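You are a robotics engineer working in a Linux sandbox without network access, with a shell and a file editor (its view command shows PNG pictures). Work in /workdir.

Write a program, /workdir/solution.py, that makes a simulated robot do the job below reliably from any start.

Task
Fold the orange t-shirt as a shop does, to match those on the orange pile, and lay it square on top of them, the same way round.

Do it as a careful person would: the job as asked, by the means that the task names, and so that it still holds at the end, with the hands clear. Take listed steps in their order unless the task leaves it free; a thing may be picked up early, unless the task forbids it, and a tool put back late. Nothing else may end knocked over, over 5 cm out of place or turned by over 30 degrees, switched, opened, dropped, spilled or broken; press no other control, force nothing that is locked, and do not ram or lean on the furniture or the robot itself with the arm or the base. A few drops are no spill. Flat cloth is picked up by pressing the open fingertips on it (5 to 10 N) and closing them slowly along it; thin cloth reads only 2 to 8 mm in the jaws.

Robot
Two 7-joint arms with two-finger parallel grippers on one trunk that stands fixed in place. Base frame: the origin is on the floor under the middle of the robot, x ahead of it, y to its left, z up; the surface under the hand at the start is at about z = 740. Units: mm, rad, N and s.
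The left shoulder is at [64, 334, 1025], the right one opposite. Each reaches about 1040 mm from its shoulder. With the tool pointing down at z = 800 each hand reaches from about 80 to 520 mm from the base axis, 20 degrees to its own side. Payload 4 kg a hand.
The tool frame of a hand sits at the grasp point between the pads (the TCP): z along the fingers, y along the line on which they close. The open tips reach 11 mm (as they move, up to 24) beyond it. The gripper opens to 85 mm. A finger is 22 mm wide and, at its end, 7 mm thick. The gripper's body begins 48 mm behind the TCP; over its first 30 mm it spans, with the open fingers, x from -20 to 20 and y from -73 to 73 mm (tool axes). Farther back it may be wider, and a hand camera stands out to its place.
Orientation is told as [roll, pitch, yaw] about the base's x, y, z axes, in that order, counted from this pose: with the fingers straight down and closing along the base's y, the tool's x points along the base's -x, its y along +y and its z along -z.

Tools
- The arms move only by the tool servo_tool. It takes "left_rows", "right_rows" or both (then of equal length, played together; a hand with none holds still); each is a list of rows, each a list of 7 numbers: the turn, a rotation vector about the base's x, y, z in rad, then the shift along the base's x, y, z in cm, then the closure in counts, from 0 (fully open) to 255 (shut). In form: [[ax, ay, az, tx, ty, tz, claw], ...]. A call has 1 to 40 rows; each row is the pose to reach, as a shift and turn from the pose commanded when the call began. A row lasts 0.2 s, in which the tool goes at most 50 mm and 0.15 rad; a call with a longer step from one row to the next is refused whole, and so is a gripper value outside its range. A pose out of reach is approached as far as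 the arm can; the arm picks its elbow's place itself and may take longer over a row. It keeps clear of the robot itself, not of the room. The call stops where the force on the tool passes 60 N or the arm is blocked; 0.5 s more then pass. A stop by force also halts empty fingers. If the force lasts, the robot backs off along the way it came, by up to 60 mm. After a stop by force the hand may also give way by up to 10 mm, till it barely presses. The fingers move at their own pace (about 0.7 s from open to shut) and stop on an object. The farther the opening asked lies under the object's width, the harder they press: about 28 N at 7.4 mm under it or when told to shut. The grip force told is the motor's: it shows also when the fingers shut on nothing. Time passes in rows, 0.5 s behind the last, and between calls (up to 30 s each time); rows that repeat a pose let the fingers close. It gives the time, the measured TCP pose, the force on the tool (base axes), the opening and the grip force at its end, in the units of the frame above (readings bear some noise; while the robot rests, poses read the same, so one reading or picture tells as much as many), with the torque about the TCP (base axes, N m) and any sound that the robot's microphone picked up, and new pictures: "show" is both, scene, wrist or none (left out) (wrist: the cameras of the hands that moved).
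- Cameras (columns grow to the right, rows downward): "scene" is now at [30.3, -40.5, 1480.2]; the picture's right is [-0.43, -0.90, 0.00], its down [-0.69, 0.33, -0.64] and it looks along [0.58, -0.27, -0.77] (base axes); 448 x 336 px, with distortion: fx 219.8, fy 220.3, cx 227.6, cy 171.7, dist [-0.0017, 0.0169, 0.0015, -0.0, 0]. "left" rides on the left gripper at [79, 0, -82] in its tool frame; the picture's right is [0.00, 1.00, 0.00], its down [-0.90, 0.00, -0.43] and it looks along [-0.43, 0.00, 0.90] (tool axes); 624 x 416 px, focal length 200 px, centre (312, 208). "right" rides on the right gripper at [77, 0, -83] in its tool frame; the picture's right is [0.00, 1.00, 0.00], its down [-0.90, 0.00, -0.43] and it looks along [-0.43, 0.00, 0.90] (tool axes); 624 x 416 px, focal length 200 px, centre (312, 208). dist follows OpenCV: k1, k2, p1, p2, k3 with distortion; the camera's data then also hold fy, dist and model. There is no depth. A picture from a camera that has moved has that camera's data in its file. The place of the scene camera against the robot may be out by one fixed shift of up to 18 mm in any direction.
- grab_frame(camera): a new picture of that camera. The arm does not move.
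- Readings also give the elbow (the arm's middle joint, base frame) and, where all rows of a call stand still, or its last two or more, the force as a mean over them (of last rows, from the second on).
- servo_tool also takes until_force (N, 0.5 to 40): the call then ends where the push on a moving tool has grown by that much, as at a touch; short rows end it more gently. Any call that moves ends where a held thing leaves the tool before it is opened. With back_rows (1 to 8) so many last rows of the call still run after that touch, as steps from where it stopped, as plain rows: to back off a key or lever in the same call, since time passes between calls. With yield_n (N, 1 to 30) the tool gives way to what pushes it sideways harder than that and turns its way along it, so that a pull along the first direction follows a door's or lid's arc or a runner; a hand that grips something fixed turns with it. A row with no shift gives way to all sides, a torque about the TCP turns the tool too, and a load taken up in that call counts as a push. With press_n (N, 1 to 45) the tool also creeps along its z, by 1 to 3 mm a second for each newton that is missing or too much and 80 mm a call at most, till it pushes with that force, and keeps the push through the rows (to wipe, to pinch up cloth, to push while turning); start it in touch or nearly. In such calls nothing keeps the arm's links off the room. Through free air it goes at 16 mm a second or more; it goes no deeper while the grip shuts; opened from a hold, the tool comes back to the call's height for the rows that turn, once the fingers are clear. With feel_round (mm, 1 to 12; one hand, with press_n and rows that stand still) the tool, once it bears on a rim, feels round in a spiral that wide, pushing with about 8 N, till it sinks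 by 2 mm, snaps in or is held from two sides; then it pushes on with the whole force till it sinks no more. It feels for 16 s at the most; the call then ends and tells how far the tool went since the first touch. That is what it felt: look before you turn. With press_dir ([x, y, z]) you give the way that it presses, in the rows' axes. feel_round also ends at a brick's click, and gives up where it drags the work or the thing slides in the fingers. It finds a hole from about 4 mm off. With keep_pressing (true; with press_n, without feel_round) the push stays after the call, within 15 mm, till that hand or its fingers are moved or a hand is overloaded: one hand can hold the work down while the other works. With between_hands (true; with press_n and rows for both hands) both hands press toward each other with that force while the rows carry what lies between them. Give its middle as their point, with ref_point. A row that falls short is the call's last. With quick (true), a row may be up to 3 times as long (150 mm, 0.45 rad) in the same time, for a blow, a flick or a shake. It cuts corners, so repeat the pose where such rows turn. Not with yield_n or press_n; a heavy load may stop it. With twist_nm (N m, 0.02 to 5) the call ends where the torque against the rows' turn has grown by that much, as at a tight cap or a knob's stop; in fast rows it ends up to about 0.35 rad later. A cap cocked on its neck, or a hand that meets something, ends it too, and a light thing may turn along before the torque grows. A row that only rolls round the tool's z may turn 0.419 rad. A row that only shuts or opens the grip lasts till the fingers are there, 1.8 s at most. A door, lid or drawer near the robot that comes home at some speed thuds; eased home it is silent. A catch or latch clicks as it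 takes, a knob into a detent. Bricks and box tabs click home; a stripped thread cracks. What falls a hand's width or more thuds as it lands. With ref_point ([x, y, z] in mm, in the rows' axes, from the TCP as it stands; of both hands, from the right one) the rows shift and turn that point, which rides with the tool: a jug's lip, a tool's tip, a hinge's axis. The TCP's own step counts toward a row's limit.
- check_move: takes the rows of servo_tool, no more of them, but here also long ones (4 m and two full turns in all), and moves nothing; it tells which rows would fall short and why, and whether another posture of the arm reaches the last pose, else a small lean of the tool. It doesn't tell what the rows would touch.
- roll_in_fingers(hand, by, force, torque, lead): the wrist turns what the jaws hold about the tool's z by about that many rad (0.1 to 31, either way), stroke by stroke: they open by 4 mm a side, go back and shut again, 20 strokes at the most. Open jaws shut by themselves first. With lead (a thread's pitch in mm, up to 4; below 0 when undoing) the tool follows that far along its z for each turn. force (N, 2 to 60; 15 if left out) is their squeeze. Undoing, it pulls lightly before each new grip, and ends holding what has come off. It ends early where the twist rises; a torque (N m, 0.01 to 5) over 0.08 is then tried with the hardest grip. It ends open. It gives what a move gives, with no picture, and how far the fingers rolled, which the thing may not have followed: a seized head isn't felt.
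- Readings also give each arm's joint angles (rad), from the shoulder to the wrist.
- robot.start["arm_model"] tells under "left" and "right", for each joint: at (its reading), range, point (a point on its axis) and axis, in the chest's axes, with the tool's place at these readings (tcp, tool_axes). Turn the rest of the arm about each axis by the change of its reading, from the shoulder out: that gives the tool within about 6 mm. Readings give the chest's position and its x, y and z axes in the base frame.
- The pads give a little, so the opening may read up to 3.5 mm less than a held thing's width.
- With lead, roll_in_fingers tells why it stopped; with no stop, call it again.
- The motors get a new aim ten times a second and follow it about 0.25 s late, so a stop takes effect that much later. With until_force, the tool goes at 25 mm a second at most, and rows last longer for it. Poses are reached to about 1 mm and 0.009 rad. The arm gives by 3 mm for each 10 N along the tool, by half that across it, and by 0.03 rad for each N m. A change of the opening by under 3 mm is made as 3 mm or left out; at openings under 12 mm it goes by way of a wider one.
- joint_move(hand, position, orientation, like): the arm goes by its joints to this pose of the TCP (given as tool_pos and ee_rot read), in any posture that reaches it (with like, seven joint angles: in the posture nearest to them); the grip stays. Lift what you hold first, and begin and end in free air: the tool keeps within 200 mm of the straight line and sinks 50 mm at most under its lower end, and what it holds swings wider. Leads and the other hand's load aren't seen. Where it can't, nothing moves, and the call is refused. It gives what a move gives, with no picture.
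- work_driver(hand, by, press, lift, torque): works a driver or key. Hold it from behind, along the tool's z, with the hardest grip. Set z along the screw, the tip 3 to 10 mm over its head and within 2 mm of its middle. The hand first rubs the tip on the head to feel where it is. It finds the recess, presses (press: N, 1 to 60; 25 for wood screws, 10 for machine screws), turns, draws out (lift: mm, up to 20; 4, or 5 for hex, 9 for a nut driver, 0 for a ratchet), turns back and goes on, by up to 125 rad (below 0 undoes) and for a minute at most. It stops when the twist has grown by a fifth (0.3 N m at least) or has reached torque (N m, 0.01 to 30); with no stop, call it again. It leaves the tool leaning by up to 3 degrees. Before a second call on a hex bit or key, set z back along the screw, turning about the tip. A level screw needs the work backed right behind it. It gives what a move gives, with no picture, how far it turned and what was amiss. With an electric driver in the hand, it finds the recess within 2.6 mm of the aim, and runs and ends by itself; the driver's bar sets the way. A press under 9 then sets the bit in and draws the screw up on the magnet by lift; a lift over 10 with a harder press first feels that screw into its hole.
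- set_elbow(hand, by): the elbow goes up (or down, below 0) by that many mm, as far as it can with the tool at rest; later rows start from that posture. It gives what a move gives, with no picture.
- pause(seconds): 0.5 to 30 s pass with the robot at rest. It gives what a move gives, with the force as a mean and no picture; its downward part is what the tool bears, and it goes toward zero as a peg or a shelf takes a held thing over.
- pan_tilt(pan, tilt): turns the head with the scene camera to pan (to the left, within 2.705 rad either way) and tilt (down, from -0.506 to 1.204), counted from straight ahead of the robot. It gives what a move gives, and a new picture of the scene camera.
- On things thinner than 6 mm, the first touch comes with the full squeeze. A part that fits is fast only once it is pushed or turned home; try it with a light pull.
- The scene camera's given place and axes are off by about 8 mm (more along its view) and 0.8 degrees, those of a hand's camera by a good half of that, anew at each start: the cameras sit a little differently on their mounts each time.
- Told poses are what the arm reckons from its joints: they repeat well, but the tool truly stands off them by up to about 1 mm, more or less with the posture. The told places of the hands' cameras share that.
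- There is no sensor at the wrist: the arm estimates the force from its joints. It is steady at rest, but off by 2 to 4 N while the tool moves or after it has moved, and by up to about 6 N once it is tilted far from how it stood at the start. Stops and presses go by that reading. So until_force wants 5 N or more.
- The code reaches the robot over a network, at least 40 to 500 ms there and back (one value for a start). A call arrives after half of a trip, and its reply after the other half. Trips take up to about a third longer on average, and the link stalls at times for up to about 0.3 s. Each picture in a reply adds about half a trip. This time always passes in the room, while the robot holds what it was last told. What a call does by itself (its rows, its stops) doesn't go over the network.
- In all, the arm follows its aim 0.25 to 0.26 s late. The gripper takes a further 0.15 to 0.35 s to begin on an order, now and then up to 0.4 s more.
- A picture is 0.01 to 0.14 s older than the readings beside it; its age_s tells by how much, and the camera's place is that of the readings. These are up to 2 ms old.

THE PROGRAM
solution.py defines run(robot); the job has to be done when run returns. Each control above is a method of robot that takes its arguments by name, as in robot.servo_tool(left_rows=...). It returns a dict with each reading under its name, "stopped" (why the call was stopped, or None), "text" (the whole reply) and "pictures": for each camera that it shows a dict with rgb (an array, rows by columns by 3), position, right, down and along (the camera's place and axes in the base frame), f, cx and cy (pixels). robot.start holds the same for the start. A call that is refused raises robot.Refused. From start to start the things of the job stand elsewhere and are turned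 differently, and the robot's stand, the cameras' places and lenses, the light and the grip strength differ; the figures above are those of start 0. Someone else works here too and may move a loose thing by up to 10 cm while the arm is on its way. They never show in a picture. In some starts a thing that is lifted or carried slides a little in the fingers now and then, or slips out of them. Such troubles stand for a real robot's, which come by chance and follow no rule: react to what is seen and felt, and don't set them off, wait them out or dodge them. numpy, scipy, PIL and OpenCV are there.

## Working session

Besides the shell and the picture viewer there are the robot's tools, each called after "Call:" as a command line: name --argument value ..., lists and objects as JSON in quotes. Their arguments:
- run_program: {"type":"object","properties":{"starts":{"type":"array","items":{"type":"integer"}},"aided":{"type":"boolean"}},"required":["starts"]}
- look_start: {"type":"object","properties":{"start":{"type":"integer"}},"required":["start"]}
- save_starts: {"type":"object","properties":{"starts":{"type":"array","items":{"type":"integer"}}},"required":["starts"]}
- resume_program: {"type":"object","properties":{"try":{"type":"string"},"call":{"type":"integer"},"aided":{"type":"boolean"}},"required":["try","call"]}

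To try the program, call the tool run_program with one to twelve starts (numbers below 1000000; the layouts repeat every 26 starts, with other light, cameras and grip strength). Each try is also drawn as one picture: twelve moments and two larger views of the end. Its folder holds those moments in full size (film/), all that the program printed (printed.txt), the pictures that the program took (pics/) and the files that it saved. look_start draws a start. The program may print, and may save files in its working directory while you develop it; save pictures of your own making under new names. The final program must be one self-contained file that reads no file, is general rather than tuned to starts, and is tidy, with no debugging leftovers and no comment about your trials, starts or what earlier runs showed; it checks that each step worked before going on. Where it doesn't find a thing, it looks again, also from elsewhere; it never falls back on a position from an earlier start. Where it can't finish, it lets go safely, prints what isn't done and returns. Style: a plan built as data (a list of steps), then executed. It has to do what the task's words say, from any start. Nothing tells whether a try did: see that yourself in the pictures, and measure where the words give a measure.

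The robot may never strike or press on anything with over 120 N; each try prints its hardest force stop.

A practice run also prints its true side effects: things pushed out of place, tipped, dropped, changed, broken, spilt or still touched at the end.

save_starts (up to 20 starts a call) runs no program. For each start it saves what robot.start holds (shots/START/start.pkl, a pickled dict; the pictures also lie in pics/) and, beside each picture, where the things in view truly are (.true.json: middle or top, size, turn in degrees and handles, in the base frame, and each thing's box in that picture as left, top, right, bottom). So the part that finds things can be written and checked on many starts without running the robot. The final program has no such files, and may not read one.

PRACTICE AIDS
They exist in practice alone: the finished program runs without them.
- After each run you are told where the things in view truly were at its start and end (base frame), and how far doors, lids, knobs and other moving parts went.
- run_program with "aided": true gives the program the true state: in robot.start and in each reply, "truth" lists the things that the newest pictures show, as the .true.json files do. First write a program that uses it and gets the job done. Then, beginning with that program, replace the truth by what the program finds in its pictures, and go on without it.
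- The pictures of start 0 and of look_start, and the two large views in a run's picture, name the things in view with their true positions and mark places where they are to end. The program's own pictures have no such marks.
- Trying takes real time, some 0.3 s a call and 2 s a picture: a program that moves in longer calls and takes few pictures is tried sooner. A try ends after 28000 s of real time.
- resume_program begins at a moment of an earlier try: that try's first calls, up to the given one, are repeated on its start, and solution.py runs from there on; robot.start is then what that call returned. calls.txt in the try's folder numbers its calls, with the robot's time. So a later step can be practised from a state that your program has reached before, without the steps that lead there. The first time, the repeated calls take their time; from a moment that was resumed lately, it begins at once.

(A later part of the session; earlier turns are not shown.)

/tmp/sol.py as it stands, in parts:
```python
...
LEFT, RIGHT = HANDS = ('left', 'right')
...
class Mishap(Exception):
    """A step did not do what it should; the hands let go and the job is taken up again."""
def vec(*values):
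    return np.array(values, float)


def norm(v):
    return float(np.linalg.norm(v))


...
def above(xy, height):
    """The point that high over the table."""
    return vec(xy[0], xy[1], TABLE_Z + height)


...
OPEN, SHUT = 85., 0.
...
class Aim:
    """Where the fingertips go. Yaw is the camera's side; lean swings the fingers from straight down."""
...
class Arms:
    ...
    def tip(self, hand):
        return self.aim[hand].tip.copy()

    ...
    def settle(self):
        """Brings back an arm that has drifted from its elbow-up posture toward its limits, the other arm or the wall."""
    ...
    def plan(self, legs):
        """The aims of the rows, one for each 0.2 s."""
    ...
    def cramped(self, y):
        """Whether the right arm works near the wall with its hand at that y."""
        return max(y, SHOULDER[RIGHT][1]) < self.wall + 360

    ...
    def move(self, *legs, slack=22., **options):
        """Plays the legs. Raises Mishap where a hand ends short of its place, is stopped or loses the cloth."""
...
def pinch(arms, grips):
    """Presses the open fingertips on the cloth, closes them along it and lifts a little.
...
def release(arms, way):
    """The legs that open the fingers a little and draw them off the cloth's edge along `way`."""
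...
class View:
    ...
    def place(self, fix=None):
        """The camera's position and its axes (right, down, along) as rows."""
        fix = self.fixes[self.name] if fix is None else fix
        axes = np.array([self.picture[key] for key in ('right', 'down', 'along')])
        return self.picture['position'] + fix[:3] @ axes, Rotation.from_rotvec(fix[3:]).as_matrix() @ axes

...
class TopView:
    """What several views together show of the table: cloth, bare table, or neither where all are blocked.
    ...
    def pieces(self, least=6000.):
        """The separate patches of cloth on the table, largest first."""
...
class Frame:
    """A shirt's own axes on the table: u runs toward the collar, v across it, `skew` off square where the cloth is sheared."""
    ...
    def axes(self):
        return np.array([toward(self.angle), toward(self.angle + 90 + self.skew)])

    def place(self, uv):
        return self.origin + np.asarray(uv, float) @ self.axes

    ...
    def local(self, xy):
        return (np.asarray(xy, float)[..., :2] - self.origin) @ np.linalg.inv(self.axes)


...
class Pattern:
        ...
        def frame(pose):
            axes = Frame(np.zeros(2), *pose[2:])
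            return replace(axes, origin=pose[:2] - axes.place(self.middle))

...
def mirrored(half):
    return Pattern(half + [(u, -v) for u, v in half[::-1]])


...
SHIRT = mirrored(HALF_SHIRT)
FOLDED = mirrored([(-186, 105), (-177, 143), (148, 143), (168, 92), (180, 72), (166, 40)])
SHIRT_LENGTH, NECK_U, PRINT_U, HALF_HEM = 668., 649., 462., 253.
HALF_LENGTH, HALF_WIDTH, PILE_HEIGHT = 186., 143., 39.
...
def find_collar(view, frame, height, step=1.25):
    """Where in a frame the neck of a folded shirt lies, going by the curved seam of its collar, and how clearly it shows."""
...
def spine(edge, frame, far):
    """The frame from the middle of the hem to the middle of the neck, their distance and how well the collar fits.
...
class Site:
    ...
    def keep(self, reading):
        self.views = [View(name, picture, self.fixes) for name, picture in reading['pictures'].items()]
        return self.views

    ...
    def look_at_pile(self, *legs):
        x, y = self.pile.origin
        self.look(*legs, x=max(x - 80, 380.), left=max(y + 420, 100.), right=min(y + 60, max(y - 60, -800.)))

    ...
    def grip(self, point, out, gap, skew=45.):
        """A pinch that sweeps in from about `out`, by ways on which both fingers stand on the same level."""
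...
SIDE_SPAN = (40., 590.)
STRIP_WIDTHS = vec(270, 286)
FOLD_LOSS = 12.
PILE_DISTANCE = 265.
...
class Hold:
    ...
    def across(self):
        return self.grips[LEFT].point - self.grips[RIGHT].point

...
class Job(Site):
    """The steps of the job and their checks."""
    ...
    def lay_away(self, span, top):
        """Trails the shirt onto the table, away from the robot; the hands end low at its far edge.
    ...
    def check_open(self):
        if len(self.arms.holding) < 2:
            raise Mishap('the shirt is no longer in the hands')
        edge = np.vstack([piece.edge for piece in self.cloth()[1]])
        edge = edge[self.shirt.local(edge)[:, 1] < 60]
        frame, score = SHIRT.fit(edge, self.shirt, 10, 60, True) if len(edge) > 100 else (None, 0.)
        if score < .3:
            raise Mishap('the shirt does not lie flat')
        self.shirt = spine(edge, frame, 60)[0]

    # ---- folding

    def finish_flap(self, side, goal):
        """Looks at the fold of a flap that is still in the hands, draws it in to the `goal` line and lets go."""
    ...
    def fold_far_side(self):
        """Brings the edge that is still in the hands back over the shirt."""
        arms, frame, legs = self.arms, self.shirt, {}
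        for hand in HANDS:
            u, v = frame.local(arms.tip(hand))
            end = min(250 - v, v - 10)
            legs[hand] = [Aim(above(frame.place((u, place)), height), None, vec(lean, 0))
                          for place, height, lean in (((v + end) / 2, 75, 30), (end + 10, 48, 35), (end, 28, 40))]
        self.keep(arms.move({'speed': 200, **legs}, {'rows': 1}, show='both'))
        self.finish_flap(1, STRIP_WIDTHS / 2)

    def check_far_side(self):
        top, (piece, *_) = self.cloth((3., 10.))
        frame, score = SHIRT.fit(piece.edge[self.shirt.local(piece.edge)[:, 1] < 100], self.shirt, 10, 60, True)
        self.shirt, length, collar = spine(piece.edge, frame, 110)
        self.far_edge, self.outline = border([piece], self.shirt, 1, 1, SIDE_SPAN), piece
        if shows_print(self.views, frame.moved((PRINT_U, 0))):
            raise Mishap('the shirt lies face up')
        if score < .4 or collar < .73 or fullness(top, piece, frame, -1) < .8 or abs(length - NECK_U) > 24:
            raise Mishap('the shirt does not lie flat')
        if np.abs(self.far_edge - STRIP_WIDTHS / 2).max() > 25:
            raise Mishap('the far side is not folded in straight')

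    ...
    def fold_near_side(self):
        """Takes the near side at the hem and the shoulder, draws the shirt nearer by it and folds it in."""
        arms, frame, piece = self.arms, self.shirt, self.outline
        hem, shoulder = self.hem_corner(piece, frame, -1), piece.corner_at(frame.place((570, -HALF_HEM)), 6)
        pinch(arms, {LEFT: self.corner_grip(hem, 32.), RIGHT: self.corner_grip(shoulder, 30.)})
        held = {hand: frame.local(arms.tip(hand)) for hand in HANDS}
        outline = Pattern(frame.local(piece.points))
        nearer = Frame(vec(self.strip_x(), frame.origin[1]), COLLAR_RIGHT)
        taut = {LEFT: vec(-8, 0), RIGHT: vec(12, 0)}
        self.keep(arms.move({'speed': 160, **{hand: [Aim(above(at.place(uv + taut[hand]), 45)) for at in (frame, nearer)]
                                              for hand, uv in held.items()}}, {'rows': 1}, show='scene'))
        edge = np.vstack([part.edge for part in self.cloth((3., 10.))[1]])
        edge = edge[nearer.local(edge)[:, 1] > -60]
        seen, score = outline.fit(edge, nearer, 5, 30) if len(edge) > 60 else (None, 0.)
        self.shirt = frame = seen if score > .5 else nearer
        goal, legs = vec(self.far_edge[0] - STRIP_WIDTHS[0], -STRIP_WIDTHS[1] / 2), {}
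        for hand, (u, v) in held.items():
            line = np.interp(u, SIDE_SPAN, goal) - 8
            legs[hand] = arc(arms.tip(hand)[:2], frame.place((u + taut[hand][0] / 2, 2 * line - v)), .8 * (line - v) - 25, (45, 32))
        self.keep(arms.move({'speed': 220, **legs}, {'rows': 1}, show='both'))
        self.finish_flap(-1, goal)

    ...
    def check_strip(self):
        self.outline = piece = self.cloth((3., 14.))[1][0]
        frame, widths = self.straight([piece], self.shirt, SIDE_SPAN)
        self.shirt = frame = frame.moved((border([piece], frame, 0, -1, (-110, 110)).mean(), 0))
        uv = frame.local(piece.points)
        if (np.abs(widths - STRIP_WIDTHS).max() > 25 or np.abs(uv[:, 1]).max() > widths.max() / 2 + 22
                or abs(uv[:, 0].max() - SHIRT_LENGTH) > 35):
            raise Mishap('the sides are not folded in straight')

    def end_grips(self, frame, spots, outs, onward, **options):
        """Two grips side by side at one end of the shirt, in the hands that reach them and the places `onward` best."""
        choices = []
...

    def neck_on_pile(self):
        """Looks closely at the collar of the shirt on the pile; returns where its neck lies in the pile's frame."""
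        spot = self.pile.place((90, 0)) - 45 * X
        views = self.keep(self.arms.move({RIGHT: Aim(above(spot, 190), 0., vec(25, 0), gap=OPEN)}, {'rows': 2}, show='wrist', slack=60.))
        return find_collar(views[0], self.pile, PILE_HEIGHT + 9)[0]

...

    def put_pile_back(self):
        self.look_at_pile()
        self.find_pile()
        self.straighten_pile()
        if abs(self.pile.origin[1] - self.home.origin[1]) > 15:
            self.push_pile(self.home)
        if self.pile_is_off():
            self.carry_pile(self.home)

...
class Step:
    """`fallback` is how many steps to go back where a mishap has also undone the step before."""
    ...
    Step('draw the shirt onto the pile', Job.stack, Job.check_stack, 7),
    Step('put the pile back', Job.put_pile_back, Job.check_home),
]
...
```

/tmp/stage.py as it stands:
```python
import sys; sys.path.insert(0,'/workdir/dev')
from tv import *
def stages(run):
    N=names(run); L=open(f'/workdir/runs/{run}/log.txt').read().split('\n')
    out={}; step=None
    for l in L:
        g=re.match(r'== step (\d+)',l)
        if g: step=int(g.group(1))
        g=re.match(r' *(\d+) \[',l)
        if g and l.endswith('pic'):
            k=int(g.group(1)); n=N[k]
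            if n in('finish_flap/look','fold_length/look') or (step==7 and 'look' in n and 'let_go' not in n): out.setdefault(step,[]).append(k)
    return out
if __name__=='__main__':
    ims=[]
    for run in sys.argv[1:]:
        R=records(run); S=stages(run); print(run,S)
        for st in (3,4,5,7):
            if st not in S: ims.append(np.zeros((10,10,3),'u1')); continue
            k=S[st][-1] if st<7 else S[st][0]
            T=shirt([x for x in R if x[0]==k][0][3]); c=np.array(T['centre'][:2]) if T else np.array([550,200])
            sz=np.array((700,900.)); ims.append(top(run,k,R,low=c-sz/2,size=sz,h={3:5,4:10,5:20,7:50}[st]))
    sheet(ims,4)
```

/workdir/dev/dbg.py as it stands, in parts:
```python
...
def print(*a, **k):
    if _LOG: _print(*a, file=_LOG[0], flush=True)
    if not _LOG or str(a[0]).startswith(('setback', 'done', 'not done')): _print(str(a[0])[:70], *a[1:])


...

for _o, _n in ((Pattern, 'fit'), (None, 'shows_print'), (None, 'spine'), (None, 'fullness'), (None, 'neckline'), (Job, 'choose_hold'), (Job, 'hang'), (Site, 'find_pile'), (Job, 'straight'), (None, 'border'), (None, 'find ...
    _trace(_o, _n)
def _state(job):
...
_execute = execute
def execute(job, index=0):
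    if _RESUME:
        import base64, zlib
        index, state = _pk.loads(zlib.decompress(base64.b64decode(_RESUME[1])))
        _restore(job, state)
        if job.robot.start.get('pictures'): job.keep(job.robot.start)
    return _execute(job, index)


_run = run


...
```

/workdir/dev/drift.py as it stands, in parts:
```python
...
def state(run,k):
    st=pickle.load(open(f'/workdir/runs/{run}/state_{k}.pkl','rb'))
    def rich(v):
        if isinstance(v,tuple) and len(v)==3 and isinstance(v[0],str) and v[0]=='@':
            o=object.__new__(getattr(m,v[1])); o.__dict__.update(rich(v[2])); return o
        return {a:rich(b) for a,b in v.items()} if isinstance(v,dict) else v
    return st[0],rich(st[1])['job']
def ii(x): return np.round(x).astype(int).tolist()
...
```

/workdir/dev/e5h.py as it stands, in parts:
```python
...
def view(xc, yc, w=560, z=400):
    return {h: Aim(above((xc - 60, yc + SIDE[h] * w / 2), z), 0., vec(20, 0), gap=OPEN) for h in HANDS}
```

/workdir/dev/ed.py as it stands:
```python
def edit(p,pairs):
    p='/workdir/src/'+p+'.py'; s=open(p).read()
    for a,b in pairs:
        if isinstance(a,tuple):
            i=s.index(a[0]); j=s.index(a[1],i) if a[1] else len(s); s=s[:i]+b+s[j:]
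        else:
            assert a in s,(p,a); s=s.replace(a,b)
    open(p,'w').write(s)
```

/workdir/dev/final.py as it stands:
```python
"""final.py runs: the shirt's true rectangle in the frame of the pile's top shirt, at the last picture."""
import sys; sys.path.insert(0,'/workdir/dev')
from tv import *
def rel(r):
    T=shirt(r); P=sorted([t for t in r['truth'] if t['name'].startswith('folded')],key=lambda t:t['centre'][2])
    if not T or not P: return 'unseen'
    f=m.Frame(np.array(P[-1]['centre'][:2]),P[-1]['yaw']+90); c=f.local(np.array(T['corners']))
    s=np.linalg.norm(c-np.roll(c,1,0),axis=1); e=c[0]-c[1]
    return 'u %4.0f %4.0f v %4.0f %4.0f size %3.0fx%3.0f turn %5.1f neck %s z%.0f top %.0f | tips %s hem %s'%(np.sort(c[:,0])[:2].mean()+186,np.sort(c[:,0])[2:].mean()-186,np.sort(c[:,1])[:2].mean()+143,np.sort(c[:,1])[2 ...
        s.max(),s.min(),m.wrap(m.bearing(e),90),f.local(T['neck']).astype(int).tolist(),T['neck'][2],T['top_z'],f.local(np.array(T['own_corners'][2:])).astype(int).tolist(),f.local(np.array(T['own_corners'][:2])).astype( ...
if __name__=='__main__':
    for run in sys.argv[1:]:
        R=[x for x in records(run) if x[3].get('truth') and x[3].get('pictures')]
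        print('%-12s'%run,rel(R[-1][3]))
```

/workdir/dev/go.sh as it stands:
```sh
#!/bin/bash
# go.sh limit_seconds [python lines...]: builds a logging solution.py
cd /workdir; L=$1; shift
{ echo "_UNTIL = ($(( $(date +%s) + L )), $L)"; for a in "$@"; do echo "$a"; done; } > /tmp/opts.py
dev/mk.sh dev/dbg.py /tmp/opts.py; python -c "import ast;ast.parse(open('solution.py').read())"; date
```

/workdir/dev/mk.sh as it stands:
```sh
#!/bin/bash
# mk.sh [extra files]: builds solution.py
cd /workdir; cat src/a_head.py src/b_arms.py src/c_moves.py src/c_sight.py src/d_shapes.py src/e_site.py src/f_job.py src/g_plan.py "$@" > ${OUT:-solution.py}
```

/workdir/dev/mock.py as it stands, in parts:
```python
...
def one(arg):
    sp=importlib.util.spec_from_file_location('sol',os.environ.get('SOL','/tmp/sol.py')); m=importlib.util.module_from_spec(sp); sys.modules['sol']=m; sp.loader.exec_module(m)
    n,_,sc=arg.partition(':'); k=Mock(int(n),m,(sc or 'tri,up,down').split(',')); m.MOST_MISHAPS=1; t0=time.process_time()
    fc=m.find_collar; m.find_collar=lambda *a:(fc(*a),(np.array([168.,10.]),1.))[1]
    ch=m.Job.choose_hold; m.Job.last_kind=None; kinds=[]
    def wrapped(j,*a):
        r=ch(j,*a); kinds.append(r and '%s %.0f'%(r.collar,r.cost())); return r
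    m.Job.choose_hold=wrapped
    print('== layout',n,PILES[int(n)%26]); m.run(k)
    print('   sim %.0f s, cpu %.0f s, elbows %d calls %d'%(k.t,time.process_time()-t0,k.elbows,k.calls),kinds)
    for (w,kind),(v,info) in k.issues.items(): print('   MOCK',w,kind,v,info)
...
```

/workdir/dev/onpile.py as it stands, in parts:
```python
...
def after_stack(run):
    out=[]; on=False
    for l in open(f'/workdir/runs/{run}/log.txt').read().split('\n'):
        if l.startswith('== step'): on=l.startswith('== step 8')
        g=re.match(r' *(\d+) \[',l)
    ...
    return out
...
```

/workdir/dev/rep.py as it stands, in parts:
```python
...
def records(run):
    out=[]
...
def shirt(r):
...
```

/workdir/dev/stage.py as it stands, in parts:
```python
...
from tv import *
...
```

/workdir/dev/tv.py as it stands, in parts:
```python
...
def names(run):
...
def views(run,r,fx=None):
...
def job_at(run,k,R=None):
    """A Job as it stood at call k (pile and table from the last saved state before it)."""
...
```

```bash
cd /workdir; cat > /tmp/sh.py <<'E'
import sys; sys.path.insert(0,'/workdir/dev')
from drift import *
for run in sorted(os.listdir('/workdir/runs')):
    if run[:3] not in sys.argv[1:]: continue
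    ks=sorted(int(re.findall(r'(\d+)\.pkl',p)[0]) for p in glob.glob(f'/workdir/runs/{run}/state_*.pkl')); out=''
    for k in ks:
        i,j=state(run,k)
        if i not in (4,6): continue
        uv=j['shirt'].local(j['outline'].points)
        band=lambda a,b: uv[(uv[:,0]>a)&(uv[:,0]<b),1]
        if i==4: out+=' | far %s'%[int(band(u-10,u+10).max()) for u in (40,300,450,560,600)]
        else: out+=' strip far %s near %s'%([int(band(u-10,u+10).max()) for u in (40,300,450,560,600)],[int(band(u-10,u+10).min()) for u in (40,300,450,560,600)])
    print('%-12s'%run,out)
E
python /tmp/sh.py 028 029
```

```text
028_start1    | far [133, 146, 146, 140, 140] strip far [126, 138, 138, 137, 136] near [-114, -141, -138, -135, -133]
028_start11   | far [138, 152, 150, 143, 143] strip far [123, 139, 141, 141, 139] near [-108, -148, -140, -131, -126]
028_start14   | far [138, 150, 138, 146, 153] strip far [122, 140, 142, 151, 154] near [-123, -141, -142, -138, -138]
028_start15   | far [136, 146, 148, 146, 144] strip far [127, 138, 139, 140, 139] near [-124, -144, -140, -135, -135]
028_start2    | far [130, 147, 142, 136, 134] strip far [123, 140, 142, 140, 139] near [-131, -141, -140, -141, -138]
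028_start25   | far [134, 151, 152, 151, 150] strip far [126, 136, 137, 135, 133] near [-124, -139, -138, -134, -131]
028_start29  
028_start30   | far [131, 147, 148, 140, 137]
028_start43   | far [135, 145, 148, 152, 156] strip far [133, 140, 143, 147, 151] near [-124, -142, -144, -140, -135]
028_start46   | far [134, 151, 148, 150, 148] strip far [124, 141, 141, 141, 140] near [-121, -143, -140, -136, -132]
028_start5    | far [131, 147, 145, 137, 134] strip far [125, 143, 141, 138, 137] near [-120, -141, -140, -136, -129] | far [140, 148, 145, 140, 142] strip far [127, 140, 141, 139, 138] near [-127, -142, -141, -141, -139]
028_start9    | far [126, 141, 145, 145, 143] strip far [130, 139, 141, 140, 139] near [-121, -146, -141, -136, -133] | far [132, 150, 151, 146, 145] strip far [127, 144, 143, 138, 138] near [-125, -150, -142, -133, -125]
029_start10   | far [139, 142, 140, 139, 141] strip far [143, 141, 140, 139, 141] near [-123, -146, -139, -133, -131]
029_start18   | far [139, 152, 151, 153, 150] strip far [127, 136, 140, 143, 145] near [-113, -140, -140, -138, -136]
029_start22   | far [117, 147, 150, 137, 124] strip far [116, 143, 145, 134, 119] near [-122, -145, -144, -131, -128]
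029_start23   | far [129, 142, 146, 148, 155] strip far [131, 138, 142, 143, 146] near [-126, -144, -142, -139, -134]
029_start24   | far [144, 153, 149, 148, 145] strip far [128, 140, 142, 142, 140] near [-122, -142, -139, -144, -144]
029_start26   | far [143, 142, 147, 145, 142] | far [134, 149, 147, 145, 144] strip far [130, 138, 142, 140, 136] near [-126, -141, -138, -141, -141]
029_start33   | far [131, 147, 152, 150, 147] strip far [128, 138, 146, 144, 143] near [-124, -146, -144, -143, -139]
029_start34   | far [137, 148, 150, 144, 145] strip far [127, 140, 142, 139, 141] near [-124, -139, -140, -143, -143]
029_start38   | far [129, 154, 145, 138, 138] strip far [124, 149, 142, 130, 126] near [-114, -140, -141, -139, -138]
029_start39   | far [135, 151, 152, 140, 137] strip far [127, 142, 144, 133, 130] near [-128, -142, -141, -138, -137]
029_start42   | far [120, 147, 140, 133, 132] strip far [123, 149, 142, 134, 130] near [-126, -142, -142, -138, -137]
029_start45   | far [139, 153, 151, 147, 151] strip far [122, 139, 141, 141, 145] near [-109, -140, -138, -143, -145]
```

```bash
cd /workdir; cat > /tmp/bx.py <<'E'
import sys; sys.path.insert(0,'/workdir/dev')
from drift import *
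from onpile import after_stack
for run in sorted(os.listdir('/workdir/runs')):
    if run[:3] not in sys.argv[1:]: continue
    R=records(run); D={x[0]:x[3] for x in R}
    for k in after_stack(run)[:1]:
        j=job_at(run,k,R); r=D[k+1]; V=views(run,r)[0]; T=shirt(r)
        P=sorted([t for t in D[k]['truth'] if t['name'].startswith('folded')],key=lambda t:t['centre'][2]); f=m.Frame(np.array(P[-1]['centre'][:2]),P[-1]['yaw']+90)
        out=[]
        for W in [v for v in j.views if v.name=='right']+[V]:
            for h in (45,65):
                try:
                    pc=m.TopView([W],f.origin-450,f.origin+450,(h,)).pieces()[0]; uv=f.local(pc.points); b=uv[(uv[:,0]>-20)&(uv[:,0]<20),1]; out.append((b.min(),b.max()))
                except IndexError: out.append((np.nan,np.nan))
        o=np.array(out); res=[]
        for s in (0,1):
            t=(o[2,s]-o[0,s])/((o[1,s]-o[0,s])-(o[3,s]-o[2,s])); res+= [o[0,s]+t*(o[1,s]-o[0,s]),45+20*t]
        print('%-12s'%run,T.get('box'),ii(np.nan_to_num(o)),'hull v,h',np.round(res))
E
python /tmp/bx.py 029; ls runs/029_start18/pics | tail -5
```

```text
029_start10  None [[-156, 156], [-148, 151], [-158, 161], [-146, 149]] hull v,h [-152.   55.  152.   61.]
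029_start18  None [[-159, 149], [-152, 144], [-159, 156], [-145, 144]] hull v,h [-159.   45.  144.   65.]
029_start22  None [[-151, 158], [-143, 153], [-151, 160], [-140, 149]] hull v,h [-151.   45.  156.   53.]
029_start23  None [[-156, 150], [-147, 145], [-153, 155], [-139, 144]] hull v,h [-160.   36.  145.   63.]
029_start24  None [[-166, 144], [-156, 141], [-166, 149], [-153, 142]] hull v,h [-166.   45.  141.   69.]
029_start26  None [[-157, 145], [-147, 141], [-158, 164], [-145, 152]] hull v,h [-155.   50.  135.   96.]
029_start33  None [[-162, 144], [-155, 139], [-165, 150], [-152, 143]] hull v,h [-159.   54.  129.  106.]
029_start34  None [[-159, 139], [-149, 134], [-154, 144], [-141, 136]] hull v,h [-181.    1.  130.   78.]
029_start38  None [[-151, 159], [-144, 154], [-151, 173], [-139, 163]] hull v,h [-151.   45.  146.   97.]
029_start39  None [[-158, 154], [-150, 148], [-157, 159], [-145, 146]] hull v,h [-159.   42.  150.   60.]
029_start42  None [[-163, 143], [-155, 138], [-163, 144], [-150, 134]] hull v,h [-163.   45.  142.   49.]
029_start45  None [[-167, 145], [-159, 141], [-169, 148], [-154, 137]] hull v,h [-164.   52.  143.   54.]
091_left.png
091_right.json
091_right.png
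091_scene.json
091_scene.png
```

```bash
cd /workdir; sed -n 14,34p runs/029_start22/log.txt | cut -c1-140; grep -h -B1 -E "SHORT|REFUSED|STOP" runs/029_*/log.txt | grep -v '^--' | cut -c1-130 | head -60
```

```text
  5 [  41| 26.2] make_room/look              l[537, 288, 1150] F2 g85.2 r[536, -271, 1150] F4 g85.2  pic
      T [[291, -339, 742], [421, -386, 741], [320, -466, 743], [362, -315, 741]] neck [555, -435, 749] open 0.13 top 881.0
== step 2 lay the shirt out face down after call 5
      . fit (Fr(416,-813,-0.4) 0.75) 
      . find_pile True Fr(416,-813,-0.4)
      . choose_hold None 
  6 [  45| 29.4] open_out/hang               r[413, -949, 1148] F4 g85.2  
  7 [  49| 32.7] hang/pinch                  l[315, -515, 846] F3 g46.4  
  8 [ 114| 35.8] hang/pinch                  l[338, -513, 786] F2 g0.0  
  9 [ 162| 38.0] hang/pinch                  l[322, -516, 840] F3 g58.4  
 10 [ 174| 39.3] pinch/settle               set_elbow l[322, -516, 840] F3 g58.4  
      SHORT left hand out of reach, approached as far as the arm can: row 1
 11 [ 264| 43.1] hang/pinch                  l[350, -515, 789] F3 g0.0  
 12 [ 302| 44.6] hang/pinch                  l[329, -520, 844] F2 g72.4  
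 13 [ 396| 47.8] hang/pinch                  l[363, -515, 788] F2 g0.0  
setback: the left hand got no cloth
 14 [ 432| 49.6] _run_code/let_go            l[364, -516, 788] F2 g40.0 r[415, -948, 1149] F4 g85.2  
 15 [ 477| 53.7] let_go/look                 l[537, 290, 1152] F1 g85.2 r[537, -271, 1150] F2 g85.2  pic
      T [[291, -339, 742], [423, -385, 741], [326, -470, 746], [362, -315, 741]] neck [559, -436, 750] open 0.13 top 878.0
== step 2 lay the shirt out face down after call 15
      . fit (Fr(420,-813,-0.4) 0.7) 
 55 [2427|209.1] slide_pile/settle          set_elbow l[514, -68, 839] F1 g85.1  
      SHORT left hand out of reach, approached as far as the arm can: row 1
 55 [2171|202.6] slide_pile/settle          set_elbow l[471, -70, 838] F1 g85.2  
      SHORT left hand out of reach, approached as far as the arm can: row 1
 10 [ 174| 39.3] pinch/settle               set_elbow l[322, -516, 840] F3 g58.4  
      SHORT left hand out of reach, approached as far as the arm can: row 1
 65 [2686|229.7] slide_pile/settle          set_elbow r[393, -992, 840] F2 g85.2  
      SHORT right hand out of reach, approached as far as the arm can: row 1
 71 [2718|248.4] slide_pile/settle          set_elbow l[466, -86, 839] F1 g85.2  
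      SHORT left hand out of reach, approached as far as the arm can: row 1
 13 [ 442| 50.9] pinch/settle               set_elbow r[524, -184, 840] F2 g46.2  
      SHORT right hand out of reach, approached as far as the arm can: row 1
 50 [2293|192.9] look/settle                set_elbow r[387, -768, 1150] F1 g85.1  
      SHORT right hand out of reach, approached as far as the arm can: row 1
 52 [2302|198.8] slide_pile/settle          set_elbow r[442, -885, 837] F2 g85.1  
      SHORT right hand out of reach, approached as far as the arm can: row 1
 58 [2337|216.4] slide_pile/settle          set_elbow l[516, -74, 838] F2 g85.1  
      SHORT left hand out of reach, approached as far as the arm can: row 1
 13 [ 480| 56.8] pinch/settle               set_elbow l[481, 519, 964] F2 g2.5  
      SHORT left hand out of reach, approached as far as the arm can: row 1
 58 [2455|232.7] slide_pile/settle          set_elbow l[466, -65, 838] F1 g85.1  
      SHORT left hand out of reach, approached as far as the arm can: row 1
 12 [ 476| 51.7] pinch/settle               set_elbow r[509, -129, 840] F2 g46.5  
      SHORT right hand out of reach, approached as far as the arm can: row 1
 25 [1257|103.7] pinch/settle               set_elbow l[530, 358, 840] F3 g50.0  
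      SHORT left hand out of reach, approached as far as the arm can: row 1
 38 [1788|152.4] pinch/settle               set_elbow l[513, 395, 839] F1 g50.4  
      SHORT left hand out of reach, approached as far as the arm can: row 1
 87 [3547|334.9] slide_pile/settle          set_elbow r[445, -938, 838] F2 g85.0  
      SHORT right hand out of reach, approached as far as the arm can: row 1
 93 [3571|355.6] slide_pile/settle          set_elbow l[512, -27, 838] F3 g84.7  
      SHORT left hand out of reach, approached as far as the arm can: row 1
113 [3856|420.9] _tug/pinch                  r[755, -83, 898] F2 g48.3  
      SHORT right hand out of reach, approached as far as the arm can: row 11 (row 11: joint 4 at its end (1 is at the shoulder); 
114 [3857|422.0] _tug/pinch                  r[754, -83, 896] F3 g47.9  
      SHORT right hand out of reach, approached as far as the arm can: row 1 (row 1: joint 4 at its end (1 is at the shoulder); sh
115 [3860|424.6] _tug/pinch                  r[754, -82, 846] F2 g48.3  
      SHORT right hand out of reach, approached as far as the arm can: row 2 (row 2: joint 4 at its end (1 is at the shoulder); sh
117 [3905|429.8] _tug/pinch                  r[744, -85, 860] F2 g60.5  
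      SHORT right hand out of reach, approached as far as the arm can: row 4 (row 4: joint 4 at its end (1 is at the shoulder); sh
118 [3906|431.0] _tug/pinch                  r[744, -85, 863] F2 g60.5  
      SHORT right hand out of reach, approached as far as the arm can: row 1 (row 1: joint 4 at its end (1 is at the shoulder); sh
120 [3950|436.7] _experiment/_tug            r[749, -84, 823] F2 g6.6  
      SHORT right hand out of reach, approached as far as the arm can: row 4 (row 4: joint 4 at its end (1 is at the shoulder); sh
121 [3968|439.0] _experiment/_tug            r[751, -84, 824] F3 g29.7  
      SHORT right hand out of reach, approached as far as the arm can: row 4 (row 4: joint 4 at its end (1 is at the shoulder); sh
 56 [2239|192.8] slide_pile/settle          set_elbow l[518, -65, 838] F2 g85.2  
      SHORT left hand out of reach, approached as far as the arm can: row 1
      wipe force [-1.2 -3.4 11.2] lean [ 0. -0.]
 73 [2900|243.7] _experiment/_wipe           r[647, -161, 860] F2 g85.2 STOP stopped in row 8 (right hand): the held thing left th
 62 [2114|204.5] slide_pile/settle          set_elbow l[469, 46, 840] F2 g85.1  
      SHORT left hand out of reach, approached as far as the arm can: row 1
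 52 [2473|218.0] slide_pile/settle          set_elbow r[544, -890, 839] F2 g85.1  
      SHORT right hand out of reach, approached as far as the arm can: row 1
 54 [2219|196.0] slide_pile/settle          set_elbow l[561, -77, 838] F1 g85.2  
      SHORT left hand out of reach, approached as far as the arm can: row 1
 18 [ 715| 63.6] pinch/settle               set_elbow l[889, 549, 842] F2 g49.9  
      SHORT left hand out of reach, approached as far as the arm can: row 1
 50 [2225|171.7] slide_pile/settle          set_elbow r[443, -638, 839] F3 g85.2  
      SHORT right hand out of reach, approached as far as the arm can: row 1
```

```bash
cd /workdir; python - <<'E'
import sys; sys.path.insert(0,'/workdir/dev')
from tv import *
import re
for run in sorted(os.listdir('runs')):
    if run[:3]!='029': continue
    R=records(run); fm=max((np.linalg.norm(x[3][h+'_force']),x[0]) for x in R if 'refused' not in x[3] for h in m.HANDS)
    L=open(f'runs/{run}/log.txt').read()
    print(run,'maxF %.0f #%d'%fm,'hangs',L.count('. hang'),'lays',len(re.findall(r'open_out/lay_away.*pic',L)),'elbows',L.count('set_elbow'),'swings',L.count('joint_mov'),[x[3].get('sound') for x in R if x[3].get('sound')][:3])
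E
cat runs/029_start18/printed.txt | tail -5
```

```text
029_start10 maxF 10 #71 hangs 1 lays 3 elbows 3 swings 4 []
029_start18 maxF 11 #74 hangs 1 lays 3 elbows 3 swings 3 []
029_start22 maxF 12 #87 hangs 1 lays 3 elbows 6 swings 3 []
029_start23 maxF 15 #77 hangs 1 lays 3 elbows 6 swings 3 []
029_start24 maxF 8 #66 hangs 1 lays 3 elbows 6 swings 3 []
029_start26 maxF 9 #109 hangs 1 lays 6 elbows 7 swings 3 []
029_start33 maxF 15 #68 hangs 1 lays 3 elbows 2 swings 3 []
029_start34 maxF 9 #75 hangs 1 lays 3 elbows 5 swings 2 []
029_start38 maxF 11 #73 hangs 1 lays 3 elbows 3 swings 4 []
029_start39 maxF 10 #62 hangs 1 lays 3 elbows 3 swings 3 []
029_start42 maxF 11 #64 hangs 1 lays 3 elbows 6 swings 2 []
029_start45 maxF 15 #63 hangs 1 lays 3 elbows 4 swings 3 []
```

```bash
cd /workdir; python - <<'E'
import sys; sys.path.insert(0,'dev')
from ed import edit
edit('d_shapes',[("FOLDED = mirrored([(-186, 105), (-177, 143), (148, 143), (168, 92), (180, 72), (166, 40)])","FOLDED = mirrored([(-182, 105), (-173, 143), (152, 143), (172, 92), (184, 72), (170, 40)])")])
edit('f_job',[
("STRIP_WIDTHS = vec(270, 286)\n","STRIP_WIDTHS = vec(264, 280)\nFAR_FOLD, NEAR_FOLD = vec(131, 132), -143.\n"),
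("        self.shirt = spine(edge, frame, 60)[0]\n","""        self.shirt = spine(edge, frame, 60)[0]
        if min(self.shirt.local(self.arms.tip(hand))[1] for hand in HANDS) < 112:
            raise Mishap('the edge in the hands is rolled up')
"""),
("self.finish_flap(1, STRIP_WIDTHS / 2)","self.finish_flap(1, FAR_FOLD)"),
("np.abs(self.far_edge - STRIP_WIDTHS / 2).max() > 25","np.abs(self.far_edge - STRIP_WIDTHS / 2).max() > 27"),
("vec(self.far_edge[0] - STRIP_WIDTHS[0], -STRIP_WIDTHS[1] / 2), {}","vec(self.far_edge[0] - STRIP_WIDTHS[0], NEAR_FOLD), {}"),
("""            raise Mishap('the sides are not folded in straight')
""","""            raise Mishap('the sides are not folded in straight')
        if np.ptp(uv[uv[:, 0] > SIDE_SPAN[1], 1]) < STRIP_WIDTHS[1] - 37:
            raise Mishap('the shoulders are folded in too far')
"""),
(("    def neck_on_pile(self):","    def put_pile_back(self):"),'''    def overhang(self):
        """How far the shirt stands out over the pile, lengthwise and sideways."""
        overhead = [view for view in self.views if view.name == RIGHT]
        pieces = TopView(overhead, self.pile.origin - 450, self.pile.origin + 450, (PILE_HEIGHT + 17,)).pieces(15000.)
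        if len(pieces) != 1:
            raise Mishap('the shirt is not on the pile')
        return np.abs(self.pile.local(pieces[0].points)).max(0) - (HALF_LENGTH, HALF_WIDTH)

    def check_stack(self):
        if np.any(self.overhang() > (26, 45)):
            raise Mishap('the shirt does not lie square on the pile')

    def neck_on_pile(self):
        """Looks closely at the collar of the shirt on the pile; returns where its neck lies in the pile's frame."""
        spot = self.pile.place((90, 0)) - 45 * X
        views = self.keep(self.arms.move({RIGHT: Aim(above(spot, 190), 0., vec(25, 0), gap=OPEN)}, {'rows': 2}, show='wrist', slack=60.))
        return find_collar(views[0], self.pile, PILE_HEIGHT + 9)[0]

    def centre_collar(self):
        """Where the collar has swung to one side, pinches the other shoulder and draws it across."""
        arms, pile = self.arms, self.pile
        off = self.neck_on_pile()[1]
        if 16 < abs(off) < 60:
            way = -np.sign(off) * pile.axes[1]
            pinch(arms, {RIGHT: self.grip(pile.place((112, 0)) + min(84., 104 - abs(off)) * way, way, 44., skew=22.)})
            arms.move({'speed': 60, RIGHT: replace(arms.aim[RIGHT], tip=arms.tip(RIGHT) + np.append(abs(off) * way, -10))})
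            arms.move(*release(arms, way))

    def check_collar(self):
        u, v = self.neck_on_pile()
        self.look_at_pile()
        if u < 135 or abs(v) > 21:
            raise Mishap('the collar is not over that of the pile')
        if self.overhang().max() > 26:
            raise Mishap('the shirt does not lie square on the pile')

'''),
])
edit('g_plan',[("    Step('put the pile back'","    Step('bring its collar to the middle', Job.centre_collar, Job.check_collar, 8),\n    Step('put the pile back'")])
E
python - <<'E'
p='/workdir/dev/dbg.py'; s=open(p).read()
s=s.replace("(None, 'find_collar'))","(None, 'find_collar'), (Job, 'overhang'))")
s=s.replace("    return _execute(job, index)\n","    try:\n        return _execute(job, index)\n    finally:\n        if job.robot._file: _pk.dump((99, _state(job)), open('state_%d.pkl' % job.robot.count, 'wb'))\n")
open(p,'w').write(s)
E
sed -i "s/(np.array(\[168.,10.\]),1.)/(np.array([168.,offs.pop(0) if offs else 3.]),1.)/; s/    fc=m.find_collar;/    offs=[25.*(-1)**int(n)]; fc=m.find_collar;/" dev/mock.py
OUT=/tmp/sol.py dev/mk.sh; (OMP_NUM_THREADS=1 python dev/mock.py 0 4 > /tmp/a.txt 2>&1 &) ; OMP_NUM_THREADS=1 python dev/mock.py 3 17 2>&1 | tail -30; sleep 15; cat /tmp/a.txt
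```

```text
== layout 3 (616, -613)
done
   sim 253 s, cpu 15 s, elbows 5 calls 80 [None, '-90.0 -6', '-90.0 -14']
   MOCK fold_length/pinch near 19 [ 438. -202.  817.] [ 678. -201.  815.]
   MOCK turn_pile/carry_pile/slide_pile/look_at_pile/look near 6 [ 382. -210.  732.] [ 745. -208.  735.]
   MOCK pinch near 54 [673.   8. 815.] [445.   9. 817.]
   MOCK put_pile_back/straighten_pile/carry_pile/slide_pile near 61 [ 383. -210.  815.] [ 745. -209.  818.]
== layout 17 (516, -13)
done
   sim 307 s, cpu 15 s, elbows 9 calls 119 [None, '-90.0 -5', '-90.0 -14']
   MOCK put_pile_back/straighten_pile/carry_pile/slide_pile near 50 [344. -93. 816.] [697. -94. 813.]
== layout 0 (466, -762)
done
   sim 274 s, cpu 15 s, elbows 9 calls 80 [None, '-90.0 -6', '-90.0 -14']
   MOCK pinch near 63 [631.   9. 814.] [403.   9. 816.]
   MOCK put_pile_back/straighten_pile/carry_pile/slide_pile near 64 [ 342. -209.  815.] [ 704. -208.  817.]
== layout 4 (417, 88)
done
   sim 300 s, cpu 16 s, elbows 12 calls 115 [None, '-90.0 -5', '-90.0 -14']
   MOCK turn_pile/carry_pile/slide_pile wall 7 [ 465. -283.  732.]
   MOCK  wall 57 [ 402. -261.  791.]
   MOCK look_at_pile/look wall 80 [ 403. -296.  797.]
   MOCK put_pile_back/straighten_pile/carry_pile/slide_pile near 23 [342. -39. 814.] [695. -43. 813.]
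   MOCK put_pile_back/push_pile/slide_pile wall 13 [ 408. -261.  885.]
```

```bash
cd /workdir; sed -i "s|if wall<150: s.note('wall',round(150-wall),f\"{s.tip('right').round()}\")|if wall<150: s.note('wall',round(150-wall),f\"{s.tip('right').round()} elbow {s.arm['right'].fk(s.q['right'])[2][3].round()} wrist {s.arm['right'].fk(s.q['right'])[2][5].round()} q {s.q['right'].round(2)}\")|; s|if dm<150: s.note('near',round(150-dm),f\"{s.tip('left').round()} {s.tip('right').round()}\")|if dm<150: s.note('near',round(150-dm),f\"{s.tip('left').round()} {s.tip('right').round()} links {np.unravel_index(cdist(s.skel('left'),s.skel('right')).argmin(),(30,30))} q {s.q['left'].round(1)} {s.q['right'].round(1)}\".replace('np.int64',''))|" dev/mock.py; (OMP_NUM_THREADS=1 python dev/mock.py 0 > /tmp/a.txt 2>&1 &) ; OMP_NUM_THREADS=1 python dev/mock.py 4 2>&1 | tail -30; cat /tmp/a.txt
```

```text
== layout 4 (417, 88)
done
   sim 300 s, cpu 15 s, elbows 12 calls 115 [None, '-90.0 -5', '-90.0 -14']
   MOCK turn_pile/carry_pile/slide_pile wall 7 [ 465. -283.  732.] elbow [ 332. -357. 1345.] wrist [ 465. -340. 1061.] q [-0.08  0.71 -0.07  2.   -0.29  0.46 -1.28]
   MOCK  wall 57 [ 402. -261.  791.] elbow [ 263. -407. 1385.] wrist [ 402. -308. 1121.] q [-0.33  0.55 -0.53  2.16  0.28  0.5  -0.37]
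   MOCK look_at_pile/look wall 80 [ 403. -296.  797.] elbow [ 249. -430. 1387.] wrist [ 402. -343. 1127.] q [-0.46  0.54 -0.56  2.15  0.27  0.53 -0.28]
   MOCK put_pile_back/straighten_pile/carry_pile/slide_pile near 23 [342. -39. 814.] [695. -43. 813.] links ((19), (8)) q [ 0.8  0.6 -0.3  1.8  0.4  0.7 -1.4] [ 0.6  1.1  0.5  0.8 -0.4  1.3 -0.3]
   MOCK put_pile_back/push_pile/slide_pile wall 13 [ 408. -261.  885.] elbow [ 197. -330. 1422.] wrist [ 419. -363. 1202.] q [ 0.04  0.33  0.18  2.02 -0.46  0.92 -1.14]
```

```bash
cd /workdir; cat /tmp/a.txt; cat > /tmp/el.py <<'E'
import sys; sys.path.insert(0,'/workdir/dev')
from drift import *
for run in sys.argv[1:]:
    R=records(run); N=names(run); n=int(run.split('start')[1])%26
    from mock import PILES
    wall=PILES[n][1]-338-250
    rows=[(round(x[3]['right_elbow'][1]-wall),x[0],N.get(x[0])) for x in R if 'refused' not in x[3]]
    print(run,sorted(rows)[:6])
E
python /tmp/el.py 029_start34 028_start11 028_start43 027_start4 027_start6
```

```text
== layout 0 (466, -762)
done
   sim 274 s, cpu 16 s, elbows 9 calls 80 [None, '-90.0 -6', '-90.0 -14']
   MOCK pinch near 63 [631.   9. 814.] [403.   9. 816.] links ((11), (19)) q [ 0.8  1.1  0.8  0.9 -0.7  1.4 -0.2] [ 0.4  0.7 -0.7  1.8  0.9  0.8 -1.6]
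   MOCK put_pile_back/straighten_pile/carry_pile/slide_pile near 64 [ 342. -209.  815.] [ 704. -208.  817.] links ((18), (7)) q [ 1.   0.9 -0.2  1.2  0.2  1.  -1.3] [ 0.5  0.9  0.6  1.3 -0.6  0.8  0.2]
029_start34 [(195, 53, 'look_at_pile/look'), (272, 58, 'push_pile/slide_pile'), (297, 57, 'push_pile/slide_pile'), (306, 56, 'push_pile/slide_pile'), (309, 71, '_run_code/stack'), (332, 5, 'look_at_pile/look')]
028_start11 [(256, 72, 'push_pile/slide_pile'), (273, 71, 'push_pile/slide_pile'), (274, 111, 'push_pile/slide_pile'), (277, 21, 'open_out/hang'), (279, 70, 'push_pile/slide_pile'), (281, 20, 'open_out/hang')]
028_start43 [(232, 99, 'look_at_pile/look'), (233, 124, 'push_pile/slide_pile'), (240, 23, 'open_out/hang'), (241, 98, '_run_code/stack'), (246, 123, 'push_pile/slide_pile'), (248, 22, 'open_out/hang')]
027_start4 [(139, 16, 'open_out/hang'), (147, 11, 'look_at_pile/look'), (157, 27, 'open_out/hang'), (162, 90, 'open_out/hang'), (171, 91, 'open_out/hang'), (173, 28, 'open_out/hang')]
027_start6 [(117, 78, '_run_code/stack'), (133, 47, '_run_code/fold_length'), (217, 55, 'carry_pile/slide_pile'), (218, 91, 'push_pile/slide_pile'), (224, 54, 'carry_pile/slide_pile'), (227, 53, 'slide_pile/settle')]
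```

```bash
cd /workdir; python - <<'E'
import sys; sys.path.insert(0,'dev')
from ed import edit
edit('b_arms',[("        rows, setbacks = self.plan(legs), 0\n","        if self.cramped(self.tip(RIGHT)[1]):\n            self.settle()\n        rows, setbacks = self.plan(legs), 0\n")])
E
OUT=/tmp/sol.py dev/mk.sh; (OMP_NUM_THREADS=1 python dev/mock.py 6 > /tmp/a.txt 2>&1 &) ; OMP_NUM_THREADS=1 python dev/mock.py 4 2>&1 | cut -c1-150; sleep 3; cut -c1-150 /tmp/a.txt;  rm -rf /tmp/src_030; cp -r src /tmp/src_030; dev/go.sh 5600
```

```text
== layout 4 (417, 88)
done
   sim 300 s, cpu 18 s, elbows 12 calls 115 [None, '-90.0 -5', '-90.0 -14']
   MOCK turn_pile/carry_pile/slide_pile wall 7 [ 465. -283.  732.] elbow [ 332. -357. 1345.] wrist [ 465. -340. 1061.] q [-0.08  0.71 -0.07  2.   -0.2
   MOCK  wall 25 [ 402. -204.  825.] elbow [ 247. -375. 1399.] wrist [ 402. -250. 1155.] q [-0.2   0.48 -0.57  2.09  0.22  0.6  -0.49]
   MOCK look_at_pile/look wall 3 [ 402. -306.  891.] elbow [ 133. -342. 1439.] wrist [ 356. -353. 1218.] q [-0.09  0.18 -0.01  2.18 -0.24  0.67  0.26]
   MOCK put_pile_back/straighten_pile/carry_pile/slide_pile near 23 [342. -39. 814.] [695. -43. 813.] links ((19), (8)) q [ 0.8  0.6 -0.3  1.8  0.4  0
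   MOCK put_pile_back/push_pile/slide_pile wall 13 [ 409. -261.  885.] elbow [ 197. -330. 1422.] wrist [ 420. -363. 1202.] q [ 0.04  0.33  0.18  2.02 
== layout 6 (566, -63)
done
   sim 286 s, cpu 18 s, elbows 6 calls 104 [None, '-90.0 -6', '-90.0 -14']
   MOCK put_pile_back/straighten_pile/carry_pile/slide_pile near 40 [344. -97. 815.] [695. -97. 814.] links ((19), (7)) q [ 0.9  0.7 -0.4  1.7  0.6  0
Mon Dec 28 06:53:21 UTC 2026
```

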